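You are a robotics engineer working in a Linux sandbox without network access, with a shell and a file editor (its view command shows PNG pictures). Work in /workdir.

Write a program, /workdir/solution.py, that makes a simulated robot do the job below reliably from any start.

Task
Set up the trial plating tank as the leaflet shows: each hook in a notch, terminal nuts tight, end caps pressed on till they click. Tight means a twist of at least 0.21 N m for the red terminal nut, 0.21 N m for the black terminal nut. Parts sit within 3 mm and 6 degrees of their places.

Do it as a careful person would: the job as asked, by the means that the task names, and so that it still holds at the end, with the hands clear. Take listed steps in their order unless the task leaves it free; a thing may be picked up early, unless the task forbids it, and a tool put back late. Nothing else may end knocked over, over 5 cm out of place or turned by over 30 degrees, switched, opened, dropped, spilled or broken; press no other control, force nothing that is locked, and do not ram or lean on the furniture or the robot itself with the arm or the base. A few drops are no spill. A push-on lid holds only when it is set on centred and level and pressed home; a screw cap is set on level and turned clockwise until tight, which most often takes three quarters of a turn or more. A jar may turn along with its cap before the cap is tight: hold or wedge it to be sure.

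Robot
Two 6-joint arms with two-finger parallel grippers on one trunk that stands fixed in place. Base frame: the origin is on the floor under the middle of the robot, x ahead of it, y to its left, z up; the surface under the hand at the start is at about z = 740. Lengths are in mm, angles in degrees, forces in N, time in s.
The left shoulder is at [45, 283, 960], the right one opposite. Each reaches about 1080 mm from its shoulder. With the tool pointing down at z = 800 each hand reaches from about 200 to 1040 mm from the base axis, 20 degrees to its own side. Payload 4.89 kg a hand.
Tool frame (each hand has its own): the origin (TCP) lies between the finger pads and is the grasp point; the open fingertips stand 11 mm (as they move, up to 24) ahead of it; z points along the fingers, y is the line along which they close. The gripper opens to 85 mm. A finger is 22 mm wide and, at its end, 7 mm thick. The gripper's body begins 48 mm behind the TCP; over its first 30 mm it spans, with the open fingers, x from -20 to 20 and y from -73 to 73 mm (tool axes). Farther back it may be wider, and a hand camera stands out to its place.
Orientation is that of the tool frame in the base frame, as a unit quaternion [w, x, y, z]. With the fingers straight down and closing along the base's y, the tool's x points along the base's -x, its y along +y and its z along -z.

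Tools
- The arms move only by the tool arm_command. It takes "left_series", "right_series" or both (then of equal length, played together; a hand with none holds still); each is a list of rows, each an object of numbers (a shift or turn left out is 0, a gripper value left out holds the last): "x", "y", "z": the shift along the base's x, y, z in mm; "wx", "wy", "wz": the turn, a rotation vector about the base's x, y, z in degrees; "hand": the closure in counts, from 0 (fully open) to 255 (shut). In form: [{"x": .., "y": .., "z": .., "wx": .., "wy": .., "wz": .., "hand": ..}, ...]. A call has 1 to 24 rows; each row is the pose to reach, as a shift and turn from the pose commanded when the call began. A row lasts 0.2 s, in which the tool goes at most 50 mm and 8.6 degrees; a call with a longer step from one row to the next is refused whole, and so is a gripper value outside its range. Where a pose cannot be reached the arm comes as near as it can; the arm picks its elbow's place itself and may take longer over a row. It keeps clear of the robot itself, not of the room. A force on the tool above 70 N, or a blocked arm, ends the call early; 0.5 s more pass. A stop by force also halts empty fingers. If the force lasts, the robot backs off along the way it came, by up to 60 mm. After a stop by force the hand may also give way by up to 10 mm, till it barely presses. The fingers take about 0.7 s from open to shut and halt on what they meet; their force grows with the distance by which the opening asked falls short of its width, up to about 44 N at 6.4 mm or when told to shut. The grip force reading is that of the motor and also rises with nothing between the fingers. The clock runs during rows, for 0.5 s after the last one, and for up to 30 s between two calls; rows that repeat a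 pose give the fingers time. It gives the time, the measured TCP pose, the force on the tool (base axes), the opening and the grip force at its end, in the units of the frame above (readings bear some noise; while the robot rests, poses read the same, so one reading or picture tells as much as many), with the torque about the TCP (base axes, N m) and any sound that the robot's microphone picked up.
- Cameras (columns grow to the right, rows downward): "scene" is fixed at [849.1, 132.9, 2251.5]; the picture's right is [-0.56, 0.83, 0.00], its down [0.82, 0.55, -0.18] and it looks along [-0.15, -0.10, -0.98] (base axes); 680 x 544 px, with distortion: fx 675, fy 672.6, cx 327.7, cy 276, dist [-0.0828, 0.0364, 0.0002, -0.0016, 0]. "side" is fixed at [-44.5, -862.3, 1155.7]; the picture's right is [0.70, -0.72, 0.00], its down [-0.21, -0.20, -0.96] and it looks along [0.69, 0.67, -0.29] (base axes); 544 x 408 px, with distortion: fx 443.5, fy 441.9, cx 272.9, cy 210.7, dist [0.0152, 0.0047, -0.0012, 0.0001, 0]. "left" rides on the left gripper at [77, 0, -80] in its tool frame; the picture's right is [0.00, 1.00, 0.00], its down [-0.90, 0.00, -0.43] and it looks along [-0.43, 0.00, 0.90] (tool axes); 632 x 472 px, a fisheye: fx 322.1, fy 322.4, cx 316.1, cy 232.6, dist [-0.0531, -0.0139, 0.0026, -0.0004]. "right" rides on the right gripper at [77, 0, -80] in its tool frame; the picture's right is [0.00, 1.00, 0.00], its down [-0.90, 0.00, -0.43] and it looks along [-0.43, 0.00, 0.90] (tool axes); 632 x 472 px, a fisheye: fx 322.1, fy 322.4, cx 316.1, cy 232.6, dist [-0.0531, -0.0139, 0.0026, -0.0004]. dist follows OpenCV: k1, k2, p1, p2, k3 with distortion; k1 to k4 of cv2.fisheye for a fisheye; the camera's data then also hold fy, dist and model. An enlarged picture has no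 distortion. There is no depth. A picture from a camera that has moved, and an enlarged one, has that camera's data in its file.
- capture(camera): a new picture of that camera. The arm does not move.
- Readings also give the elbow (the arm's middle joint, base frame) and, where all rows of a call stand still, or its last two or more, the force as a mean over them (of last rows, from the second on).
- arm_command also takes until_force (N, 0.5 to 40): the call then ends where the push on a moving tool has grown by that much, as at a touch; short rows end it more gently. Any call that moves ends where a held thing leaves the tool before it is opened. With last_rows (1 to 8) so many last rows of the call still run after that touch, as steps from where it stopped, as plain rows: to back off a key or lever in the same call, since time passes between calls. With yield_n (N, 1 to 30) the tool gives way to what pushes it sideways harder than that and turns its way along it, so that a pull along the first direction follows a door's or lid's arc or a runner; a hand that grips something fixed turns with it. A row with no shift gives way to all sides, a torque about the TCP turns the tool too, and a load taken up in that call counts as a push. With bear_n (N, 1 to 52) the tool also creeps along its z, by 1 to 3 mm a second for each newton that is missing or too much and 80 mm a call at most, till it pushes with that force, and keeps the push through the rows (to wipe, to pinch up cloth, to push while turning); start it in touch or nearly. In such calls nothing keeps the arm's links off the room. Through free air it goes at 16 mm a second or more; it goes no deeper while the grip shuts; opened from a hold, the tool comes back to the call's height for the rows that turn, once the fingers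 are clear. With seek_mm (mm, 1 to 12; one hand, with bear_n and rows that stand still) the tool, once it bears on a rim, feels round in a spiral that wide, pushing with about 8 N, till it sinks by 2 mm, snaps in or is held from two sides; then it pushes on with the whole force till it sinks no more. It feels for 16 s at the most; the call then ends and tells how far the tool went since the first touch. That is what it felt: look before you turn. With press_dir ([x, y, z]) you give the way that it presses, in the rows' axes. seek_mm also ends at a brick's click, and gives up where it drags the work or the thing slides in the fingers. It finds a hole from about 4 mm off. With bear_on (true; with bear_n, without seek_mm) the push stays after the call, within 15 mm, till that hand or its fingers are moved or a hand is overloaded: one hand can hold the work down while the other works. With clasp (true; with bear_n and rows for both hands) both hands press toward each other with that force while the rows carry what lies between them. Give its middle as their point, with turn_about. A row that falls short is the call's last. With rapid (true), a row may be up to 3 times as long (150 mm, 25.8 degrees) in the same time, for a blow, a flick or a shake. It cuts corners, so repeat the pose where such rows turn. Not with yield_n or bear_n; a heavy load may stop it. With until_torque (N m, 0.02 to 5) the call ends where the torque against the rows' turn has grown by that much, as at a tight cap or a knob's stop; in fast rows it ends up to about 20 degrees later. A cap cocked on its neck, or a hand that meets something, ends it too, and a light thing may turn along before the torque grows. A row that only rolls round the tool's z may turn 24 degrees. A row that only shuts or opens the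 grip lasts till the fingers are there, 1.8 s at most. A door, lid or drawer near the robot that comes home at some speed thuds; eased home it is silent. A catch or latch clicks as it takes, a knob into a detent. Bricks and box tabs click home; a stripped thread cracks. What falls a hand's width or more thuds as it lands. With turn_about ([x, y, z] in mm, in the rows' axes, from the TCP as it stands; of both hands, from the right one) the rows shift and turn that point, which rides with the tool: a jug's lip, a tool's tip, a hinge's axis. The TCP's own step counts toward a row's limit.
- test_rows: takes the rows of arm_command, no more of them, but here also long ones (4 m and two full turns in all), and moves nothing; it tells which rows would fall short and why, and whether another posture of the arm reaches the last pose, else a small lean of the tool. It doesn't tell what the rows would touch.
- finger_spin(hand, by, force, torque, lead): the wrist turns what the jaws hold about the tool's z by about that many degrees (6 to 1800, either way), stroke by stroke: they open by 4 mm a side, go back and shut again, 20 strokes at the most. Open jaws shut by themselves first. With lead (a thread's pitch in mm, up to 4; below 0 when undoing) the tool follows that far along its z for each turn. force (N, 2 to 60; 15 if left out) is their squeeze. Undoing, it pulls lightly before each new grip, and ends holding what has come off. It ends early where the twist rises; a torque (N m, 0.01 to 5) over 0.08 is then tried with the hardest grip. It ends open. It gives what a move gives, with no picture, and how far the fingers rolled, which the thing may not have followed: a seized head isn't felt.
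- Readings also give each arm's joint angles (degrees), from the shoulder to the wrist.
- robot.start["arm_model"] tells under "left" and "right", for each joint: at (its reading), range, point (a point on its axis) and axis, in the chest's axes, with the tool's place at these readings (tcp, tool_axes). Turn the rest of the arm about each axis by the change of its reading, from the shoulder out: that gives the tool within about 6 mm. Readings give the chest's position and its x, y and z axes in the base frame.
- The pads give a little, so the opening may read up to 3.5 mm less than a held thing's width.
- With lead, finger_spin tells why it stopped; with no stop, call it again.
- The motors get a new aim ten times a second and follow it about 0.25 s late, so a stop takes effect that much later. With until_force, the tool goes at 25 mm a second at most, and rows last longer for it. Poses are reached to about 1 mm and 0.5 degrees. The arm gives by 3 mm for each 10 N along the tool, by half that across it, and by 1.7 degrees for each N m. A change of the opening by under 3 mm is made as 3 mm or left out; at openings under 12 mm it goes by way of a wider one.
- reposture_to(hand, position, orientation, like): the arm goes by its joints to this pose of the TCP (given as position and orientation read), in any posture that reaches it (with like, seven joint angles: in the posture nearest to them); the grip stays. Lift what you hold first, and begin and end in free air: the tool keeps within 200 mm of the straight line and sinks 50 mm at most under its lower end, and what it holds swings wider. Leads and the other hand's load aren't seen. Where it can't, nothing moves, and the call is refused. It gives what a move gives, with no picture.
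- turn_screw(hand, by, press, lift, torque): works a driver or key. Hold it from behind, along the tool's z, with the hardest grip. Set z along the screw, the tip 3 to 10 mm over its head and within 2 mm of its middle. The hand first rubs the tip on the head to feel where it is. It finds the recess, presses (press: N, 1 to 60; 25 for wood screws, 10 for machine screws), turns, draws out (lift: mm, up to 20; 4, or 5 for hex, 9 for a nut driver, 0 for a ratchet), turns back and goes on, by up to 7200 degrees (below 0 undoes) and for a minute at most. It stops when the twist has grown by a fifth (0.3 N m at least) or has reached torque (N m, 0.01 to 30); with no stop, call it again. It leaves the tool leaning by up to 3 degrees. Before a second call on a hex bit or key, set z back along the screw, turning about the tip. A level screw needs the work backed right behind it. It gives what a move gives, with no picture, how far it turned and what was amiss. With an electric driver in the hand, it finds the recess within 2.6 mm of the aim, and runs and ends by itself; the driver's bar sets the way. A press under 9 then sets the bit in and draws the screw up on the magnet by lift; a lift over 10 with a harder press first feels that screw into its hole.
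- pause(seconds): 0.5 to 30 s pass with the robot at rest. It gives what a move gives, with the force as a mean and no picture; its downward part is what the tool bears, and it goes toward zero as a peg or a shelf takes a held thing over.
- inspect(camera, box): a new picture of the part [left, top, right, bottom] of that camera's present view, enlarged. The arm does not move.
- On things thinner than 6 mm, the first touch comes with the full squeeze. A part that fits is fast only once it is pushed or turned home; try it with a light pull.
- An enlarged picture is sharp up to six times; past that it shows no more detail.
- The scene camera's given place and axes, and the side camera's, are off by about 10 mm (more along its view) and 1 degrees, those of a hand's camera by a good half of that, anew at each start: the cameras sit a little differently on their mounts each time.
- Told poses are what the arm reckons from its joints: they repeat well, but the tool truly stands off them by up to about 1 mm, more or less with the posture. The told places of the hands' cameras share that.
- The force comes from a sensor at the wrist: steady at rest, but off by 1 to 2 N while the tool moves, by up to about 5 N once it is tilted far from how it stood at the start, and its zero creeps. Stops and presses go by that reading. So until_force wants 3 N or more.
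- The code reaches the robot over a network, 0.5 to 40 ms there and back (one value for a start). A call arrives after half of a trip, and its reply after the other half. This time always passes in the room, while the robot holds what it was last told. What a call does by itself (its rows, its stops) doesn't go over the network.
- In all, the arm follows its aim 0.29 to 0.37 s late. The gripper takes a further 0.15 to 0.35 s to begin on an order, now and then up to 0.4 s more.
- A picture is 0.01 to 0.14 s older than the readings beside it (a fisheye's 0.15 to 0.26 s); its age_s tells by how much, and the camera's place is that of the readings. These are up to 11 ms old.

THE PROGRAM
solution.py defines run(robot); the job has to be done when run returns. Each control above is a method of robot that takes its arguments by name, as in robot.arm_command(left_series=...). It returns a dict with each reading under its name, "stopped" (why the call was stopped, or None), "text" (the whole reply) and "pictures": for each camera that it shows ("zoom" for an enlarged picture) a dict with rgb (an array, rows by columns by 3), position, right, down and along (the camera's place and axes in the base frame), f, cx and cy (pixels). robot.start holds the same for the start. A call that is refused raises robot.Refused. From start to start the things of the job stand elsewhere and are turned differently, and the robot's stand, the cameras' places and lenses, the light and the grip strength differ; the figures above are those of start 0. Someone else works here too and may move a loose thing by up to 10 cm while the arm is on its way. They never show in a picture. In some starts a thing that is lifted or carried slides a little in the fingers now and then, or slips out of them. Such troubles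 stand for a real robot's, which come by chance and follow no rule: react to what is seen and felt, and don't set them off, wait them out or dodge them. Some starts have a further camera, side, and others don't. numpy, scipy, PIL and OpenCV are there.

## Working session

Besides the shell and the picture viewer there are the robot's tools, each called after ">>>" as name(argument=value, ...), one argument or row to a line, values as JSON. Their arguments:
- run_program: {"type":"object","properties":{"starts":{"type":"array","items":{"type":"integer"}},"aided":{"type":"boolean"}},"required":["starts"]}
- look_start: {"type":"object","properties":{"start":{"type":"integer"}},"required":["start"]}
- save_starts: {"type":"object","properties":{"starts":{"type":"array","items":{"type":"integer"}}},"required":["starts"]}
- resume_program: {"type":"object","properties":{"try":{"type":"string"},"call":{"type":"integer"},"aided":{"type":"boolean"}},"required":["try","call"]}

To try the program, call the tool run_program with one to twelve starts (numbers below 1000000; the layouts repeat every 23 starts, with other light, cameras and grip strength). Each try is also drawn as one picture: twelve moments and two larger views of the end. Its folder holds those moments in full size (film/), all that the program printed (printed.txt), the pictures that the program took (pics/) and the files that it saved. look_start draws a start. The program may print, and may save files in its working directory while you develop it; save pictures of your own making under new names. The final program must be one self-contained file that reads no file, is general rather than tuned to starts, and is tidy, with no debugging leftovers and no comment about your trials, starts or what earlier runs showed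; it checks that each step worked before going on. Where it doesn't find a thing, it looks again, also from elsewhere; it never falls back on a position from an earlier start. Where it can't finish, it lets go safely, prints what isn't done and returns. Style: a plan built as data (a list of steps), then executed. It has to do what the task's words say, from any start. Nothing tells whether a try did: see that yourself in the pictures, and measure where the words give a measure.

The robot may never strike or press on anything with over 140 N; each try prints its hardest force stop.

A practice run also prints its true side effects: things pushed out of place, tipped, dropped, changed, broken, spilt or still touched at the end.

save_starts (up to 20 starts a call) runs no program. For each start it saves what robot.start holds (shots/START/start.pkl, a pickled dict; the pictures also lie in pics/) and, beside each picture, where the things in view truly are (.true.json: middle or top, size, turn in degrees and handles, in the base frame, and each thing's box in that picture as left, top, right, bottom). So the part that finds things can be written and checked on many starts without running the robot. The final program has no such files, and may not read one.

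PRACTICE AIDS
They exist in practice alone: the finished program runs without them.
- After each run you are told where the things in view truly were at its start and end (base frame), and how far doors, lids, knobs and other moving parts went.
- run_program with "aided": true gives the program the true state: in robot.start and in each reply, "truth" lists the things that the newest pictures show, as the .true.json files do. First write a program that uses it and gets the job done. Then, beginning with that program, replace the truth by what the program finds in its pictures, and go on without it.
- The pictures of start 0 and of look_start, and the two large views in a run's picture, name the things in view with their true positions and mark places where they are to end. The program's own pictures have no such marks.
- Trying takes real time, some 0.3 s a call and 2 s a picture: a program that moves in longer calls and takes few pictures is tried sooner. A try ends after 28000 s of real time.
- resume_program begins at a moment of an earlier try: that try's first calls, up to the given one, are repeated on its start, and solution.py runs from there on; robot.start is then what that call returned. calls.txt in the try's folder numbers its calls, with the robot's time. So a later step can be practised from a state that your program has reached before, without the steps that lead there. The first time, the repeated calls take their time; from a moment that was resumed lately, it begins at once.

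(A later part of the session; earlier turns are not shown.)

```bash
cd /workdir; ls; ls src w runs; wc -l src/*
```

```text
pics
runs
shots
solution.py
src
start0
w
runs:
003_start0
004_start0
005_start1
006_start0
006_start1
006_start17
006_start6
007_start1
008_start2
009_start2
010_start0
010_start1

src:
00_head.py
10_shape.py
15_models.py
20_fit.py
30_world.py
40_arm.py
50_lines.py
55_detect.py
60_scout.py

w:
_sol.py
a.png
b.png
ba.py
c.png
d1.py
d2.py
d3.py
d4.py
dev.py
dimfit.py
dims.py
e1.py
e2.py
e3.py
grid.py
lib.py
lines.py
mk.py
s1.py
s2.py
s3.py
scenes0.png
scenes1.png
scenes2.png
scenes3.png
sheet.py
t1.py
t2.py
t3.py
t4.py
t5.py
t6.py
trace.py
  106 src/00_head.py
  134 src/10_shape.py
   79 src/15_models.py
  140 src/20_fit.py
   47 src/30_world.py
  300 src/40_arm.py
  155 src/50_lines.py
  270 src/55_detect.py
  218 src/60_scout.py
 1449 total
```

```bash
cd /workdir; cat src/00_head.py src/10_shape.py src/15_models.py
```

```text
"""Set up the trial plating tank as its leaflet shows.

The hand cameras calibrate themselves on a survey of the bench. Edges seen from several sides are
raised to 3-D lines, and models of the parts and fixtures are fitted to them. A list of steps then
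takes each part to its seat: look, choose a grip that suits both ends (by way of the bench or the
other hand where none does), carry, seat by feel, and look again to check.

Lengths are in mm, angles in degrees, forces in N. A pose is a 4 x 4 matrix in the base frame.
"""
import itertools
from contextlib import suppress
from dataclasses import dataclass, field

import cv2
import numpy as np
from scipy.sparse.csgraph import dijkstra
from scipy.spatial import cKDTree
from scipy.spatial.distance import cdist
from scipy.spatial.transform import Rotation

HANDS = ("right", "left")
EX, EY, EZ = np.eye(3)


class Setback(Exception):
    """A move or a check did not work out; the step may be tried again."""


# ---------------------------------------------------------------------------------------------
# Poses
# ---------------------------------------------------------------------------------------------

def unit(v):
    v = np.asarray(v, float)
    return v / np.maximum(np.linalg.norm(v, axis=-1, keepdims=True), 1e-12)


def norm(v):
    return np.linalg.norm(v, axis=-1)


def pose(rotation=None, position=(0, 0, 0)):
    rotation = np.eye(3) if rotation is None else np.asarray(rotation, float)
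    position = np.asarray(position, float)
    out = np.zeros(np.broadcast_shapes(rotation.shape[:-2], position.shape[:-1]) + (4, 4))
    out[..., :3, :3], out[..., :3, 3], out[..., 3, 3] = rotation, position, 1
    return out


def shift(x=0.0, y=0.0, z=0.0):
    return pose(None, (x, y, z))


def turn(axis, degrees):
    """Turn (or turns, for an array of angles) about an axis through the origin."""
    vectors = np.multiply.outer(np.radians(degrees), unit(axis))
    matrices = Rotation.from_rotvec(vectors.reshape(-1, 3)).as_matrix()
    return pose(matrices.reshape(vectors.shape[:-1] + (3, 3)))


def inverse(T):
    R = np.swapaxes(T[..., :3, :3], -1, -2)
    return pose(R, -(R @ T[..., :3, 3:])[..., 0])


def apply(T, points):
    return np.asarray(points, float) @ np.swapaxes(T[..., :3, :3], -1, -2) + (
        T[..., None, :3, 3] if T.ndim > 2 else T[:3, 3])


def moved(T, by):
    return pose(T[..., :3, :3], T[..., :3, 3] + by)


def rotvec(R):
    return np.degrees(Rotation.from_matrix(R).as_rotvec())


def frame(z, x):
    """Rotation whose z axis is z and whose x axis is as near to x as can be."""
    z = unit(z)
    y = unit(np.cross(z, x))
    return np.stack([np.cross(y, z), y, z + 0 * y], axis=-1)


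def heading(T):
    return np.degrees(np.arctan2(T[1, 0], T[0, 0]))


def bearing(degrees):
    a = np.radians(degrees)
    return np.stack([np.cos(a), np.sin(a), 0 * a], axis=-1)


def angle_between(a, b):
    return np.degrees(np.arccos(np.clip((unit(a) * unit(b)).sum(-1), -1, 1)))


def between(A, B, step=8.0, step_angle=4.0):
    """Poses along the straight way from A to B, without A."""
    d, w = B[:3, 3] - A[:3, 3], rotvec(B[:3, :3] @ A[:3, :3].T)
    n = int(max(1, np.ceil(norm(d) / step), np.ceil(norm(w) / step_angle)))
    s = np.arange(1, n + 1)[:, None] / n
    return pose(Rotation.from_rotvec(np.radians(w) * s).as_matrix() @ A[:3, :3], A[:3, 3] + d * s)


# ---------------------------------------------------------------------------------------------
# Shapes: unions of boxes and of turned profiles along the local z axis
# ---------------------------------------------------------------------------------------------

def box(x, y, z):
    """Box from three spans; a single number is a half width."""
    return np.array([(-s, s) if np.isscalar(s) else sorted(s) for s in (x, y, z)], float).T


def rectangle(x, y, z):
    (x0, y0, _), (x1, y1, _) = box(x, y, 0)
    corners = [(x0, y0, z), (x1, y0, z), (x1, y1, z), (x0, y1, z)]
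    return [(corners[i - 1], corners[i]) for i in range(4)]


def spread(low, high, pitch):
    n = max(1, int(round((high - low) / pitch)))
    return low + (np.arange(n) + 0.5) * (high - low) / n


class Shape:
    """boxes and rounds (x, y, [(z, radius), ...]) are solid; marks and rings (x, y, z, radius)
    are further edges on their faces; glass is solid too, but shows no edges worth following."""

    def __init__(self, boxes=(), rounds=(), marks=(), rings=(), glass=(), pitch=3.0, grain=2.5):
        self.boxes = np.array(list(boxes) + list(glass)).reshape(-1, 2, 3)
        self.drums = np.array([(x, y, z0, z1, min(r0, r1), max(r0, r1)) for x, y, profile in rounds
                               for (z0, r0), (z1, r1) in zip(profile, profile[1:]) if z1 > z0]).reshape(-1, 6)
        lines = [np.array(m, float) for m in marks] + [e for b in boxes for e in self._real_edges(b)]
        self.lines = np.array(lines).reshape(-1, 2, 3)
        samples = [(a + unit(b - a) * s, unit(b - a)) for a, b in self.lines if norm(b - a) > 2.5
                   for s in spread(0.7, norm(b - a) - 0.7, pitch)]
        circles = list(rings) + [(x, y, z, r) for x, y, profile in rounds for z, r in profile if r > 1.6]
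        for x, y, z, r in circles:
            samples += [((x, y, z) + r * bearing(a), bearing(a + 90))
                        for a in spread(0, 360, min(30, np.degrees(pitch / r)))]
        self.points, self.tangents = np.array(samples).reshape(-1, 2, 3).transpose(1, 0, 2)
        self.flanks = np.array([(x, y, z, np.interp(z, (z0, z1), (r0, r1))) for x, y, profile in rounds
                                for (z0, r0), (z1, r1) in zip(profile, profile[1:]) if z1 - z0 > 4 * abs(r1 - r0) + 2
                                for z in spread(z0 + 0.5, z1 - 0.5, min(pitch, 3))]).reshape(-1, 4)
        hull = [box((x - r, x + r), (y - r, y + r), (z0, z1)) for x, y, z0, z1, _, r in self.drums]
        corners = np.array(list(self.boxes) + hull).reshape(-1, 3)
        self.bounds = np.array([corners.min(0), corners.max(0)])
        self.middle, self.radius = self.bounds.mean(0), norm(self.bounds[1] - self.bounds[0]) / 2
        self.cores = np.array([np.average(b, 0, (1 - s, s)) for b in self.boxes for s in (0.35, 0.65)] + [
            (x + dx, y, (z0 + z1) / 2) for x, y, z0, z1, r, _ in self.drums if r > 8.5 for dx in (-r / 3, r / 3)])
        self.skin, self.sparse_skin = self._skin(grain), self._skin(3 * grain)

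    def _real_edges(self, b):
        """The stretches of a box's edges along which the whole shape has a corner."""
        for axis in range(3):
            u, v = (axis + 1) % 3, (axis + 2) % 3
            cuts = np.unique(np.clip(self.boxes[:, :, axis], b[0, axis], b[1, axis]))
            for i, j in itertools.product((0, 1), repeat=2):
                line = np.zeros((len(cuts), 3))
                line[:, axis], line[:, u], line[:, v] = cuts, b[i, u], b[j, v]
                filled = sum(self.distance((line[1:] + line[:-1]) / 2 + np.eye(3)[u] * du + np.eye(3)[v] * dv) < 0
                             for du in (-0.1, 0.1) for dv in (-0.1, 0.1))
                flips = np.nonzero(np.diff(np.r_[0, filled % 2, 0]))[0]
                yield from (line[[start, stop]] for start, stop in flips.reshape(-1, 2))

    def _skin(self, grain):
        """Points over the surface, about four grains apart, for collision tests of a carried part."""
        points = []
        for b in self.boxes:
            steps = [np.linspace(lo, hi, 2 + int((hi - lo) / (4 * grain))) for lo, hi in b.T]
            grid = np.array(list(itertools.product(*steps)))
            points += list(grid[((grid == b[0]) | (grid == b[1])).any(1)])
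        for x, y, z0, z1, _, r in self.drums:
            points += [(x, y, z) + r * bearing(a) for z in np.linspace(z0, z1, 2 + int((z1 - z0) / (3 * grain)))
                       for a in range(0, 360, 30 if r > 8 else 90)]
        return np.array(points)

    def distance(self, points):
        """Signed distance of points (in the shape's frame) from its surface."""
        p = np.asarray(points, np.float32)
        x, y, z = p[..., 0], p[..., 1], p[..., 2]
        best = np.full(p.shape[:-1], 1e6, np.float32)
        gaps = [[np.abs(v - float(lo + hi) / 2) - float(hi - lo) / 2 for v, lo, hi in zip((x, y, z), *b)]
                for b in self.boxes]
        gaps += [[np.hypot(x - cx, y - cy) - r, np.abs(z - (z0 + z1) / 2) - (z1 - z0) / 2]
                 for cx, cy, z0, z1, _, r in self.drums.tolist()]
        for gap in gaps:
            outside = np.sqrt(sum(np.maximum(g, 0) ** 2 for g in gap))
            best = np.minimum(best, outside + np.minimum(np.maximum.reduce(gap), 0))
        return best

    def hides(self, points, eye, inset=0.25):
        """Which sight lines from the points to the eye (both in the shape's frame) cross the shape."""
        d = eye - points
        d[np.abs(d) < 1e-9] = 1e-9
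        hidden = np.zeros(len(points), bool)
        if len(self.boxes):
            a = (self.boxes[:, None, 0] + inset - points) / d
            b = (self.boxes[:, None, 1] - inset - points) / d
            enter, leave = np.minimum(a, b).max(2), np.maximum(a, b).min(2)
            hidden |= (np.maximum(enter, 0) < np.minimum(leave, 1)).any(0)
        if len(self.drums):
            x, y, z0, z1, r, _ = self.drums.T[:, :, None]
            a, b = (z0 + 0.1 - points[:, 2]) / d[:, 2], (z1 - 0.1 - points[:, 2]) / d[:, 2]
            enter, leave = np.maximum(np.minimum(a, b), 0), np.minimum(np.maximum(a, b), 1)
            px, py = points[:, 0] - x, points[:, 1] - y
            t = np.clip(-(px * d[:, 0] + py * d[:, 1]) / (d[:, 0] ** 2 + d[:, 1] ** 2), enter, leave)
            hidden |= ((enter < leave) & (np.hypot(px + t * d[:, 0], py + t * d[:, 1]) < r - inset)).any(0)
        return hidden

    def outline(self, eye):
        """Points and tangents of the edges that an eye (in the shape's frame) sees."""
        points, tangents = self.points, self.tangents
        if len(self.flanks):
            axis, r = self.flanks[:, :3], self.flanks[:, 3:]
            toward = (eye - axis) * (1, 1, 0)
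            c = np.minimum(r / np.maximum(norm(toward), 1e-6)[:, None], 1)
            near, side = axis + unit(toward) * r * c, np.cross(EZ, unit(toward)) * r * np.sqrt(1 - c * c)
            points = np.vstack([points, near + side, near - side])
            tangents = np.vstack([tangents, np.tile(EZ, (2 * len(axis), 1))])
        seen = ~self.hides(points, eye) & (np.abs((unit(eye - points) * tangents).sum(1)) < 0.96)
        return points[seen], tangents[seen]


@dataclass(eq=False)
class Thing:
    kind: str
    shape: Shape
    pose: np.ndarray
    score: float = 0.0
    seat: object = None
    failed: list = field(default_factory=list)

    @property
    def middle(self):
        return apply(self.pose, self.shape.middle)


# ---------------------------------------------------------------------------------------------
# The things of the job. In the tank's frame the red terminals are at +x, the instruments at +y.
# ---------------------------------------------------------------------------------------------

BENCH = 740.0
DECK, POST_TOP, POST_X, HOLE_Y = 123.0, 142.0, 125.0, 78.8
FRONT_Y, MIDDLE_Y, BACK_Y = -74.3, -24.3, 25.7
BAR_END, NOTCH = 9.7, 8.5
SIDES = (-1, 1)


def turned(*profile, more=(), **options):
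    return Shape(rounds=[(0, 0, list(profile)), *more], pitch=2.0, **options)


def bar_shape(ridges):
    ends = [box((s * 112.6, s * 137), 10, (0, BAR_END)) for s in SIDES]
    return Shape([box(112.6, 6.6, (0, NOTCH)), *ends, *(box(span, 6.6, (NOTCH, 15)) for span in ridges)],
                 rings=[(s * POST_X, 0, BAR_END, 4.4) for s in SIDES])


def hanger_shape(thickness):
    """The origin is the middle of the hook's roof; the plate hangs on the +y side."""
    plate = box(19, (9.8 - thickness / 2, 9.8 + thickness / 2), (-103.5, -35.5))
    return Shape([box(10, 11.7, (0, 12)), box(10, (7.7, 11.7), (-35.5, 0)), box(10, (-11.7, -7.7), (-14.5, 0)), plate],
                 pitch=2.5, grain=1.6)


def finger_reach(opening):
    """How far the fingertips stand ahead of the TCP."""
    return np.sqrt(57.0 ** 2 - (opening / 2 - 5) ** 2) - 32.5


def finger_shape(opening):
    h, tip = opening / 2, finger_reach(opening)
    return Shape([box(11, (s * h, s * (h + 7)), (tip - 37.5, tip)) for s in SIDES],
                 glass=[box(7, (s * (h + 7), s * (h + 13.5)), (tip - 45, tip - 6)) for s in SIDES]
                 + [box(20, (s * min(h, 12), s * 68), (-90, tip - 39)) for s in SIDES], grain=20)


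SHAPES = {
    "tank": Shape(
        [*(box((s * 107, s * 145), (-104.3, 57.6), (115, DECK)) for s in SIDES),
         box(145, (57.6, 104.7), (115, DECK)), box(107, (-104.3, -98.5), (115, 118.6))],
        [(s * POST_X, y, [(DECK, 3.9), (POST_TOP - 1.8, 3.9), (POST_TOP, 2.95)])
         for s in SIDES for y in (FRONT_Y, MIDDLE_Y, BACK_Y)],
        [line for s, y in ((1, FRONT_Y), (-1, MIDDLE_Y), (1, BACK_Y))
         for line in rectangle((s * 109.3, s * 143.1), (y - 20, y + 20), DECK)],
        [(-70, HOLE_Y, DECK, 7.8), (0, HOLE_Y, DECK, 3.9), (70, HOLE_Y, DECK, 8.7)],
        [box(124.5, (-104.3, 99), (0, 12)), box(124.5, (-104.3, -98.5), (12, 115)), box(124.5, (92, 99), (12, 115)),
         *(box((s * 118, s * 124.5), (-98.5, 92), (12, 115)) for s in SIDES)], grain=20),
    "rack": Shape([box(118, 54, (0, 7.7)), *(box((s * 108, s * 118), 45, (7.7, 114.5)) for s in SIDES),
                   *(box(108, (s * 26, s * 40), (104.5, 114.5)) for s in SIDES)], pitch=5, grain=20),
    "stand": Shape([box(32, 94.7, (0, 7.7)), box(20, 94.7, (102.5, 110.2)),
                    *(box(20, (s * 87, s * 94.7), (7.7, 102.5)) for s in SIDES)], pitch=5, grain=20),
    "shelf": Shape([box((0, 200), 215, (86, 99)), *(box((0, 200), (s * 201, s * 215), (0, 86)) for s in SIDES)],
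                   glass=[box((225, 400), 2000, (0, 1500)), box((90, 225), 212, (99, 230))], pitch=8, grain=900),
    "leaflet": Shape(glass=[box((0, 12), 212, (-4, 304))], marks=rectangle(0, 210, 300), grain=900),
    "heater": turned((-98, 3.4), (-91.5, 6.8), (0, 6.8), (0, 13), (27.6, 13), (29.6, 11),
                     more=[(s * 5, 0, [(29.6, 1.65), (37.7, 1.65)]) for s in SIDES]),
    "thermometer": turned((-99, 1.5), (-94.5, 2.95), (0, 2.95), (0, 16), (14.2, 16)),
    "air pipe": turned((-98.5, 4), (-94.3, 7.6), (-80, 7.6), (-77.5, 3.9), (0, 3.9), (0, 12), (15.7, 12), (17.8, 10),
                       (17.8, 4), (31.4, 3)),
    "anode bar": bar_shape([(-99, -52), (-27.8, 27.8), (52, 99)]),
    "cathode bar": bar_shape([(-99, -72), (-47.8, -12), (12, 47.8), (72, 99)]),
    "red nut": turned((0, 8), (5.1, 8), (5.1, 13.6), (13.6, 13.6), (21.1, 13.6), (22, 12.8)),
    "cap": turned((0, 9), (14.8, 9), (18.1, 6)),
    "panel": hanger_shape(2),
    "anode": hanger_shape(4),
}
SHAPES["black nut"] = SHAPES["red nut"]
LEAFLET_ON_SHELF = shift(5, 0, 103) @ turn(EY, 30.2)
FIXTURES = ("tank", "shelf", "rack", "stand")
INSTRUMENTS, BARS = ("heater", "thermometer", "air pipe"), ("anode bar", "cathode bar")
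NUTS, HANGERS = ("red nut", "black nut"), ("panel", "anode")
STOCK = {"tank": 1, "shelf": 1, "rack": 1, "stand": 1, "heater": 1, "air pipe": 1, "anode bar": 2, "cathode bar": 1,
         "panel": 3, "anode": 4, "red nut": 2, "black nut": 1, "thermometer": 1, "cap": 3}
```

```bash
cd /workdir; cat src/20_fit.py src/30_world.py
```

```text
# ---------------------------------------------------------------------------------------------
# Pictures, and fitting a shape to their edges
# ---------------------------------------------------------------------------------------------

class View:
    """An enlarged (undistorted) picture with its camera's pose and the tool's pose as told;
    blinds hide part of it."""

    def __init__(self, picture, hand, told):
        self.told, self.pose = told, None
        self.hand, self.rgb, self.blinds = hand, picture["rgb"], []
        self.f, self.centre = picture["f"], np.array([picture["cx"], picture["cy"]], float)
        self.size = np.array(self.rgb.shape[1::-1])
        self._slopes = None

    @property
    def eye(self):
        return self.pose[:3, 3]

    def project(self, points):
        """Pixels and depths of points."""
        p = (points - self.eye) @ self.pose[:3, :3]
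        return p[..., :2] / np.maximum(p[..., 2:], 1e-3) * self.f + self.centre, p[..., 2]

    def rays(self, pixels):
        flat = (pixels - self.centre) / self.f
        return unit(np.concatenate([flat, np.ones(flat.shape[:-1] + (1,))], -1)) @ self.pose[:3, :3].T

    def holds(self, points, border=3.0):
        pixels, depth = self.project(points)
        return (depth > 20) & (pixels > border).all(-1) & (pixels < self.size - 1 - border).all(-1)

    def sees(self, points, others):
        """Which points are in the picture and not hidden by any of the other things."""
        seen = self.holds(points)
        if not seen.any():
            return seen
        middle = points[seen].mean(0)
        reach, way = norm(points[seen] - middle).max(), self.eye - middle
        for other in itertools.chain(self.blinds, others):
            offset = other.middle - middle
            if norm(offset - way * np.clip(offset @ way / (way @ way), 0, 1)) < reach + other.shape.radius:
                local = inverse(other.pose)
                seen[seen] = ~other.shape.hides(apply(local, points[seen]), apply(local, self.eye))
        return seen

    def lab(self):
        return cv2.cvtColor(self.rgb.astype(np.float32) / 255, cv2.COLOR_RGB2Lab)

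    def slopes(self):
        """Structure tensor of the colours, in units of the picture's own grain."""
        if self._slopes is None:
            image = cv2.GaussianBlur(np.sqrt(self.rgb.astype(np.float32) + 12) * 24, (0, 0), 0.8)
            gx, gy = (cv2.Scharr(image, cv2.CV_32F, *order, scale=1 / 32) for order in ((1, 0), (0, 1)))
            tensor = np.dstack([(gx * gx).sum(2), (gx * gy).sum(2), (gy * gy).sum(2)])
            grain = np.percentile(tensor[::3, ::3, 0] + tensor[::3, ::3, 2], 40) + 0.5
            self._slopes = (np.clip(tensor / grain, -6e4, 6e4)).astype(np.float16)
        return self._slopes

    def edges_near(self, pixels, normals, reach):
        """Offset (along the normals) and worth (0..1) of the likeliest edge within about reach pixels."""
        span = int(np.ceil(min(2.2 * reach, 40))) + 1
        steps = np.arange(-span, span + 1, dtype=np.float32)
        at = (pixels[:, None] + normals[:, None] * steps[:, None]).astype(np.float32)
        low = np.clip(np.floor(at.min((0, 1))).astype(int) - 1, 0, self.size - 2)
        high = np.clip(np.ceil(at.max((0, 1))).astype(int) + 2, low + 2, self.size)
        window = self.slopes()[low[1]:high[1], low[0]:high[0]].astype(np.float32)
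        J = cv2.remap(window, at - low.astype(np.float32), None, cv2.INTER_LINEAR)
        nx, ny = normals[:, :1], normals[:, 1:]
        across = J[..., 0] * nx * nx + 2 * J[..., 1] * nx * ny + J[..., 2] * ny * ny
        along = J[..., 0] + J[..., 2] - across
        size = np.sqrt(np.maximum(across, 0))
        before, here, after = size[:, :-2], size[:, 1:-1], size[:, 2:]
        peak = (here >= before) & (here > after)
        offset = steps[1:-1] + np.where(peak, (before - after) / (2 * (before - 2 * here + after) - 1e-6), 0)
        clean = np.sqrt(np.maximum(across - 6 * along - 1.5, 0))[:, 1:-1]
        worth = peak * clean / (clean + 1.5) * np.exp(-0.5 * (offset / reach) ** 2)
        best = np.arange(len(pixels)), worth.argmax(1)
        return offset[best], worth[best]


def edge_terms(view, points, tangents, pivot, reach):
    """Offsets (mm) of the picture's edges from these points, their worth, and how a small shift
    and turn (radians) about the pivot would move the points."""
    pixels, depth = view.project(points)
    ahead = unit(view.project(points + 0.1 * tangents)[0] - pixels)
    normals = np.c_[-ahead[:, 1], ahead[:, 0]]
    scale = view.f / depth
    offset, worth = view.edges_near(pixels, normals, max(reach * np.median(scale), 0.8))
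    across = np.c_[normals, -((pixels - view.centre) * normals).sum(1) / view.f] @ view.pose[:3, :3].T
    return offset / scale, worth, np.c_[across, np.cross(points - pivot, across)]


def visible_edges(shape, T, view, others=(), thin=1):
    points, tangents = shape.outline(apply(inverse(T), view.eye))
    points, tangents = points[::thin], tangents[::thin]
    seen = view.sees(apply(T, points), others)
    return points[seen], tangents[seen]


def nudged(T, step, pivot):
    R = Rotation.from_rotvec(step[3:]).as_matrix()
    return pose(R, pivot + step[:3] - R @ pivot) @ T


FREE = (20, 20, 20, 30, 30, 30)
STANDING = (20, 20, 1, 0.01, 0.01, 30)


def fit(shape, T, views, others=(), reaches=(2, 1, 0.5), slack=FREE, axes=np.eye(3), pivot=None, thin=1):
    """Pull a shape's pose onto the edges in the views. slack is how far it may stray along and
    about the axes. Gives the pose and, for each view, the share of edge found and its length."""
    pivot = apply(T, shape.middle) if pivot is None else pivot
    basis = np.kron(np.eye(2), axes)
    prior = basis @ np.diag(1 / np.r_[slack[:3], np.radians(slack[3:])] ** 2) @ basis.T
    strayed, tally = np.zeros(6), np.zeros((len(views), 2))
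    for stage, reach in enumerate(reaches):
        if stage % 2 == 0:
            edges = [visible_edges(shape, T, view, others, thin) for view in views]
        for _ in range(2):
            terms = {i: edge_terms(view, apply(T, points), tangents @ T[:3, :3].T, pivot, reach)
                     for i, (view, (points, tangents)) in enumerate(zip(views, edges)) if len(points) > 2}
            if not terms:
                return T, tally
            offset, worth, J = (np.concatenate(column) for column in zip(*terms.values()))
            step = np.zeros(6)
            for _ in range(3):
                weight = worth / (1 + ((offset - J @ step) / (0.7 * reach)) ** 2) / (4 * reach ** 2)
                step = np.linalg.solve(J.T @ (J * weight[:, None]) + prior, J.T @ (weight * offset) - prior @ strayed)
            T, strayed = nudged(T, step, pivot + strayed[:3]), strayed + step
    for i, (_, worth, _) in terms.items():
        tally[i] = worth.mean(), len(worth) * thin
    return T, tally


def support(tally):
    """One figure for how well the edges of a fit were found: about 0.6 if true, under 0.3 if false."""
    return float(tally[:, 0] @ tally[:, 1] / (tally[:, 1].sum() + 25))


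# ---------------------------------------------------------------------------------------------
# What is known of the bench, for keeping clear of it
# ---------------------------------------------------------------------------------------------

class World:
    """The bench top, the things found on it, and clutter: points on whatever else stands there."""

    def __init__(self):
        self.top, self.things, self.clutter = BENCH, [], None

    def all(self, *kinds):
        return [thing for thing in self.things if thing.kind in kinds]

    @property
    def tank(self):
        return self.all("tank")[0]

    def without(self, *things):
        return [thing for thing in self.things if thing not in things]

    def gaps(self, centres, radii, skip=(), far=30.0, bench=True, clutter=True):
        """Distance (far at most) from each ball to the nearest obstacle."""
        points = centres.reshape(-1, 3).astype(np.float32)
        sizes = np.broadcast_to(radii, centres.shape[:-1]).ravel().astype(np.float32)
        gap = np.minimum(points[:, 2] - self.top - sizes, far) if bench else np.full(len(points), far)
        if not len(points):
            return gap.reshape(centres.shape[:-1])
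        low, high = (points - sizes[:, None]).min(0) - far, (points + sizes[:, None]).max(0) + far
        for thing in self.without(*skip):
            half = np.abs(thing.pose[:3, :3]) @ (thing.shape.bounds[1] - thing.shape.middle)
            middle = thing.middle
            if (middle - half > high).any() or (middle + half < low).any():
                continue
            near = np.nonzero(np.abs(points[:, 2] - middle[2]) < half[2] + sizes + far)[0]
            near = near[(np.abs(points[near, :2] - middle[:2]) < half[:2] + sizes[near, None] + far).all(1)]
            if len(near):
                distance = thing.shape.distance(apply(inverse(thing.pose), points[near]))
                gap[near] = np.minimum(gap[near], distance - sizes[near])
        if clutter and self.clutter is not None:
            distance = self.clutter.query(points, distance_upper_bound=far + sizes.max())[0]
            gap = np.minimum(gap, distance - sizes)
        return gap.reshape(centres.shape[:-1])

    def clearance(self, centres, radii, skip=(), far=30.0, **options):
        return self.gaps(centres, radii, skip, far, **options).min(-1, initial=far)
```

```bash
cd /workdir; cat src/40_arm.py
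```

```text
# ---------------------------------------------------------------------------------------------
# An arm: its build, its moves and its camera
# ---------------------------------------------------------------------------------------------

UPPER_ARM, FOREARM, WRIST_OFFSET, WRIST_LINK, TOOL_LENGTH = 425.0, 392.0, 133.3, 100.0, 242.0
DOWN = np.diag([-1.0, 1.0, -1.0])
MOUNT = pose(frame((-0.4305, 0, 0.9026), EY), (77, 0, -80))
WIDE_OPEN = 85.0
COUNTS = ((0, 18.4, 45.2, 85.2), (255, 200, 120, 0))
BODY_BALLS = np.array(
    [(0, 0, z, 39) for z in range(-115, -300, -25)] + [(0, 0, -TOOL_LENGTH, 50)]
    + [(x, y, -62, 14) for x in (-3, 3) for y in (-12, 0, 12)] + [(0, y, -84, 24) for y in (-22, 0, 22)]
    + [(-41, y, z, 16) for y in (-7, 7) for z in (-92, -108)] + [(82, 0, -98, 22), (62, 0, -104, 15), (45, 0, -108, 15)],
    float)


def finger_balls(opening, fine):
    """Balls (x, y, z, radius in the tool frame) that fill both fingers and their links."""
    h, tip = opening / 2, finger_reach(opening)
    elbow = [np.interp(opening, (0, 18, 45, 85), v) for v in ((55, 58, 61, 63), (-64, -68, -75, -88))]
    links = [np.linspace(a, b, n) for a, b, n in (((h + 7.5, tip - 45), (12.5, -77), 5), (elbow, (35, -92), 3),
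                                                  ((h + 7.5, tip - 45), (h + 27, tip - 50), 3),
                                                  ((h + 27, tip - 50), elbow, 5))]
    if fine:
        half = [(x, h + 3.5, tip - z, 3.5) for x in np.linspace(-7.5, 7.5, 4) for z in np.linspace(3.5, 35, 7)]
        half += [(x, h + y, tip - 1, 1) for x in np.linspace(-10, 10, 6) for y in (1, 6)]
        half += [(x, h + 9.5, tip - z, 4.3) for x in (-3, 3) for z in np.linspace(10, 42, 6)]
        half += [(x, y, z, 7) for x in (-13, 0, 13) for y, z in np.vstack(links)]
    else:
        half = [(x, h + 5, tip - z, 9) for x in (-5, 5) for z in (6, 18, 30)]
        half += [(0, y, z, 20) for y, z in (links[0][1], links[3][0], links[3][-1])]
    return np.vstack([half, np.array(half) * (1, -1, 1, 1)])


def gripper_balls(opening, fine=False):
    return np.vstack([finger_balls(opening, fine), BODY_BALLS])


class Arm:
    """rig holds the robot, the latest readings, the world and both arms. held is the part in the
    fingers and grip its pose in the tool frame."""

    def __init__(self, rig, name):
        self.rig, self.name, self.side = rig, name, 1 if name == "right" else -1
        start = rig.robot.start
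        self.base = np.add(start["chest position"], start["arm_model"][name]["point"][0])
        self.limits = np.delete(np.array(start["arm_model"][name]["range"]), 2, 0).T + [[6], [-6]]
        self.limits[0, 2], self.limits[:, 4] = 14, (22, 158)
        self.lens = {key: value for key, value in start["pictures"][name].items() if key != "rgb"}
        self.mount, self.zeros = MOUNT, np.zeros(6)
        self.held, self.grip = None, None
        self.home = pose(DOWN, (400, -560 * self.side, 1130))

    @property
    def other(self):
        return next(arm for arm in self.rig.arms if arm is not self)

    def reading(self, key):
        return np.array(self.rig.readings[f"{self.name}_{key}"], float)

    @property
    def opening(self):
        return float(self.reading("opening"))

    @property
    def pose(self):
        R = Rotation.from_quat(self.reading("orientation"), scalar_first=True).as_matrix()
        return self.corrected(pose(R, self.reading("position")))

    def corrected(self, told):
        """Where the tool stands when the arm reckons it at this pose, given the errors of the joints' zeros."""
        return self.frames(self.solve(told) + self.zeros)[0]

    # --- kinematics, elbow up

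    def solve(self, T):
        z = T[..., :3, 2]
        wrist = T[..., :3, 3] - TOOL_LENGTH * z - self.base
        swing = np.degrees(np.arctan2(wrist[..., 1], wrist[..., 0])
                           - self.side * np.arcsin(np.minimum(WRIST_OFFSET / norm(wrist[..., :2]), 1)))
        out, across = bearing(swing), bearing(swing + 90)
        link = unit(np.cross(z, across))
        r, h = ((wrist - WRIST_LINK * link) * out).sum(-1), wrist[..., 2] - WRIST_LINK * link[..., 2]
        elbow = np.arccos(np.clip((r * r + h * h - UPPER_ARM ** 2 - FOREARM ** 2) / (2 * UPPER_ARM * FOREARM), -1, 1))
        lift = np.arctan2(r, h) - np.arctan2(FOREARM * np.sin(elbow), UPPER_ARM + FOREARM * np.cos(elbow))
        pitch = np.degrees(lift + elbow - np.arctan2((link * out).sum(-1), link[..., 2])) + 90
        roll = np.degrees(np.arctan2((link * T[..., :3, 1]).sum(-1), -(link * T[..., :3, 0]).sum(-1)))
        return np.stack([self.side * swing, np.degrees(lift), np.degrees(elbow), (pitch + 76) % 360 - 76,
                         angle_between(z, self.side * across), self.side * roll], -1)

    def joints(self, T):
        """Joint angles for tool poses; NaN where they are out of reach."""
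        q = self.solve(T)
        return np.where(((q > self.limits[0]) & (q < self.limits[1])).all(-1, keepdims=True), q, np.nan)

    def reaches(self, T):
        return np.isfinite(self.joints(T)[..., 0])

    def frames(self, q):
        """Tool poses for joint angles, and balls (centres, radii) that fill the arm's links."""
        out, inward = bearing(self.side * q[..., 0]), self.side * bearing(self.side * q[..., 0] + 90)

        def leaning(degrees):
            return out * np.sin(np.radians(degrees))[..., None] + EZ * np.cos(np.radians(degrees))[..., None]

        elbow = self.base + UPPER_ARM * leaning(q[..., 1])
        knuckle = elbow + FOREARM * leaning(q[..., 1] + q[..., 2])
        pitch = q[..., 1] + q[..., 2] - q[..., 3] + 90
        link, joint = leaning(pitch), knuckle + WRIST_OFFSET * inward
        lean, roll = np.radians(q[..., 4:5]), np.radians(self.side * q[..., 5:])
        z = inward * np.cos(lean) + leaning(pitch + 90) * np.sin(lean)
        x = -link * np.cos(roll) - np.cross(z, link) * np.sin(roll)
        balls = [(elbow + (knuckle - elbow) * s, 62 - 16 * s) for s in np.linspace(0, 1, 8)]
        balls += [(elbow + 138 * inward, 70), (knuckle - 25 * inward, 48), (knuckle + 60 * inward, 46), (joint, 50),
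                  (joint - 30 * link, 46), (joint + 50 * link, 44)]
        centres, radii = zip(*balls)
        return pose(frame(z, x), joint + WRIST_LINK * link + TOOL_LENGTH * z), np.stack(centres, -2), np.array(radii)

    def balls(self, q, opening=None, load=True):
        """Coarse balls over the whole arm and what it holds."""
        T, links, radii = self.frames(q)
        local = gripper_balls(self.opening if opening is None else opening)
        if self.held and load:
            skin = apply(self.grip, self.held.shape.sparse_skin)
            local = np.vstack([local, np.c_[skin, np.full(len(skin), 3.0)]])
        return np.concatenate([links, apply(T, local[:, :3])], -2), np.r_[radii, local[:, 3]]

    @property
    def angles(self):
        return self.solve(self.pose)

    def clearance(self, q, mind_other=True, opening=None):
        """How far the arm stays off everything at these joint angles; negative if out of reach."""
        result, valid = np.full(len(q), -99.0), np.isfinite(q[:, 0])
        if valid.any():
            centres, radii = self.balls(q[valid], opening)
            gap = np.minimum(self.rig.world.clearance(centres, radii), (centres[:, 9:, 0] - radii[9:] - 90).min(1))
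            if mind_other:
                others, sizes = self.other.balls(self.other.angles)
                apart = cdist(centres.reshape(-1, 3), others) - sizes
                gap = np.minimum(gap, (apart.min(1).reshape(len(centres), -1) - radii).min(1))
            result[valid] = gap
        return result

    # --- moves

    def command(self, rows, **options):
        reply = self.rig.call("arm_command", **{f"{self.name}_series": rows}, **options)
        return reply["stopped"]

    def follow(self, poses, **options):
        """Go through the poses, a row each. Tells why the arm stopped early, if it did."""
        for first in range(0, len(poses), 24):
            here = self.pose
            rows = [dict(zip(("x", "y", "z", "wx", "wy", "wz"),
                             np.r_[T[:3, 3] - here[:3, 3], rotvec(T[:3, :3] @ here[:3, :3].T)].tolist()))
                    for T in poses[first:first + 24]]
            stopped = self.command(rows, **options)
            if stopped:
                return stopped
        return None

    def miss(self, T):
        here = self.pose
        return norm(T[:3, 3] - here[:3, 3]), norm(rotvec(T[:3, :3] @ here[:3, :3].T))

    def glide(self, poses):
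        stopped = self.follow(poses)
        if stopped or max(self.miss(poses[-1])) > 6:
            raise Setback(f"the {self.name} arm did not get there ({stopped})")

    def line(self, T, step=30.0):
        self.glide(between(self.pose, T, step, 7))

    def settle(self, T, within=0.3):
        """Take out what is left of the way to T."""
        for _ in range(3):
            distance, angle = self.miss(T)
            if distance < within and angle < within / 2:
                return
            self.line(T)

    def sweep(self, a, b, step=15.0):
        """Joint angles from a to b, so close that no part of the tool goes much over step at a time."""
        q = np.linspace(a, b, 12)
        T = self.frames(q)[0]
        turns = norm(rotvec(T[1:, :3, :3] @ np.swapaxes(T[:-1, :3, :3], 1, 2)))
        count = np.maximum(norm(np.diff(T[:, :3, 3], axis=0)), 5.5 * turns).max() * 11 / step
        return np.linspace(a, b, int(count) + 2)[1:]

    def route(self, goal):
        """Joint angles to pass on a free way to the goal: shortest path through a lazily tested roadmap."""
        ends = np.array([self.angles, self.joints(goal)])
        if not np.isfinite(ends).all():
            raise Setback(f"the {self.name} arm cannot reach that")
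        margin = min(20, *self.clearance(ends)) - 1.5
        spots = [moved(T, (-back, 0, up)) for T in (self.pose, goal)
                 for up, back in ((40, 0), (100, 0), (100, 100), (200, 0), (200, 100), (0, 100), (300, 200))]
        spots += [pose(DOWN, (x, y * self.side, 1130)) for x in (400, 550) for y in (-500, -250, 0)]
        nodes = np.vstack([self.joints(np.array(spots)), ends.mean(0) + self.rig.random.normal(0, 30, (40, 6))])
        nodes = nodes[((nodes > self.limits[0]) & (nodes < self.limits[1])).all(1)]
        nodes = np.vstack([ends, nodes[self.clearance(nodes) > margin]])
        cost = cdist(*[nodes * (1, 1, 1, 0.6, 0.6, 0.4)] * 2) + 3
        free = set()
        for _ in range(150):
            length, before = dijkstra(cost, indices=0, return_predecessors=True)
            if not np.isfinite(length[1]):
                break
            path = [1]
            while path[0]:
                path.insert(0, before[path[0]])
            for a, b in zip(path, path[1:]):
                if (a, b) not in free and self.clearance(self.sweep(nodes[a], nodes[b])).min() < margin:
                    cost[a, b] = cost[b, a] = np.inf
                    break
                free.add((a, b))
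            else:
                return nodes[path]
        raise Setback(f"no free way for the {self.name} arm")

    def travel(self, goal):
        """Go to a pose round whatever is in the way; the other arm makes room if its hand is empty."""
        if not self.other.held and not self.other.parked and self.crowds(goal):
            self.other.park()
        path = self.route(goal)
        legs = [self.sweep(a, b, 32 if self.held else 42) for a, b in zip(path, path[1:])]
        self.glide(self.frames(np.vstack([np.vstack([leg, leg[-1:]]) for leg in legs])[:-1])[0])

    def crowds(self, goal):
        if not self.reaches(goal):
            return False
        centres, radii = self.balls(self.sweep(self.angles, self.joints(goal), 60))
        others, sizes = self.other.balls(self.other.angles)
        return ((cdist(centres.reshape(-1, 3), others) - sizes).min(1).reshape(len(centres), -1) - radii).min() < 120

    @property
    def parked(self):
        return max(self.miss(self.home)) < 10

    def park(self):
        path = self.route(self.home)
        self.glide(self.frames(np.vstack([self.sweep(a, b, 42) for a, b in zip(path, path[1:])]))[0])

    def spread(self, opening):
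        self.command([{"hand": float(np.round(np.interp(opening, *COUNTS)))}])

    # --- pictures

    def picture(self, points=None, margin=10.0, window=(150, 130, 482, 136)):
        """An enlarged picture round the points, or else of a wide window that leaves the fingers out."""
        if points is not None:
            p = apply(inverse(self.pose @ self.mount), points)
            off_axis = np.arctan2(norm(p[:, :2]), p[:, 2])[:, None]
            bent = off_axis * np.polyval([*self.lens["dist"][::-1], 1], off_axis ** 2)
            pixels = unit(p[:, :2]) * bent * self.lens["f"] + (self.lens["cx"], self.lens["cy"])
            middle, half = (pixels.max(0) + pixels.min(0)) / 2, np.maximum(np.ptp(pixels, axis=0) / 2 + margin, 50)
            half = np.minimum(half, 190)
            middle = np.clip(middle, half, np.array([631, 471]) - half)
            window = [*(middle - half), *(middle + half)]
        self.rig.rest()
        picture = self.rig.robot.inspect(camera=self.name, box=[int(v) for v in window])["pictures"]["zoom"]
        axes = frame(picture["along"], picture["right"])
        view = View(picture, self.name, pose(axes @ MOUNT[:3, :3].T, self.reading("position")))
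        view.blinds = [Thing("fingers", finger_shape(self.opening), None)]
        self.place(view)
        return view

    def place(self, view):
        view.blinds[0].pose = self.corrected(view.told)
        view.pose = view.blinds[0].pose @ self.mount

    def aimed(self, eyes, targets, headings, above=8.0):
        """Tool poses with the camera at the eyes and the targets that far above its axis; the
        tops of the pictures lie away from the headings."""
        down = bearing(headings) + 0.5 * EZ
        along = unit(targets - eyes)
        camera = pose(frame(along, np.cross(down, along)), eyes) @ turn(EX, -above)
        return camera @ inverse(self.mount)


class Rig:
    def __init__(self, robot):
        self.robot, self.readings, self.rested = robot, robot.start, True
        self.world, self.random = World(), np.random.default_rng(0)
        self.arms = [Arm(self, name) for name in HANDS]

    def call(self, name, **arguments):
        try:
            self.readings = getattr(self.robot, name)(**arguments)
        except self.robot.Refused as refusal:
            raise Setback(f"{name} was refused: {refusal}") from None
        self.rested = name == "pause"
        return self.readings

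    def rest(self):
        """Let the arms come to a standstill, so that a picture and its readings agree."""
        if not self.rested:
            self.call("pause", seconds=0.5)
```

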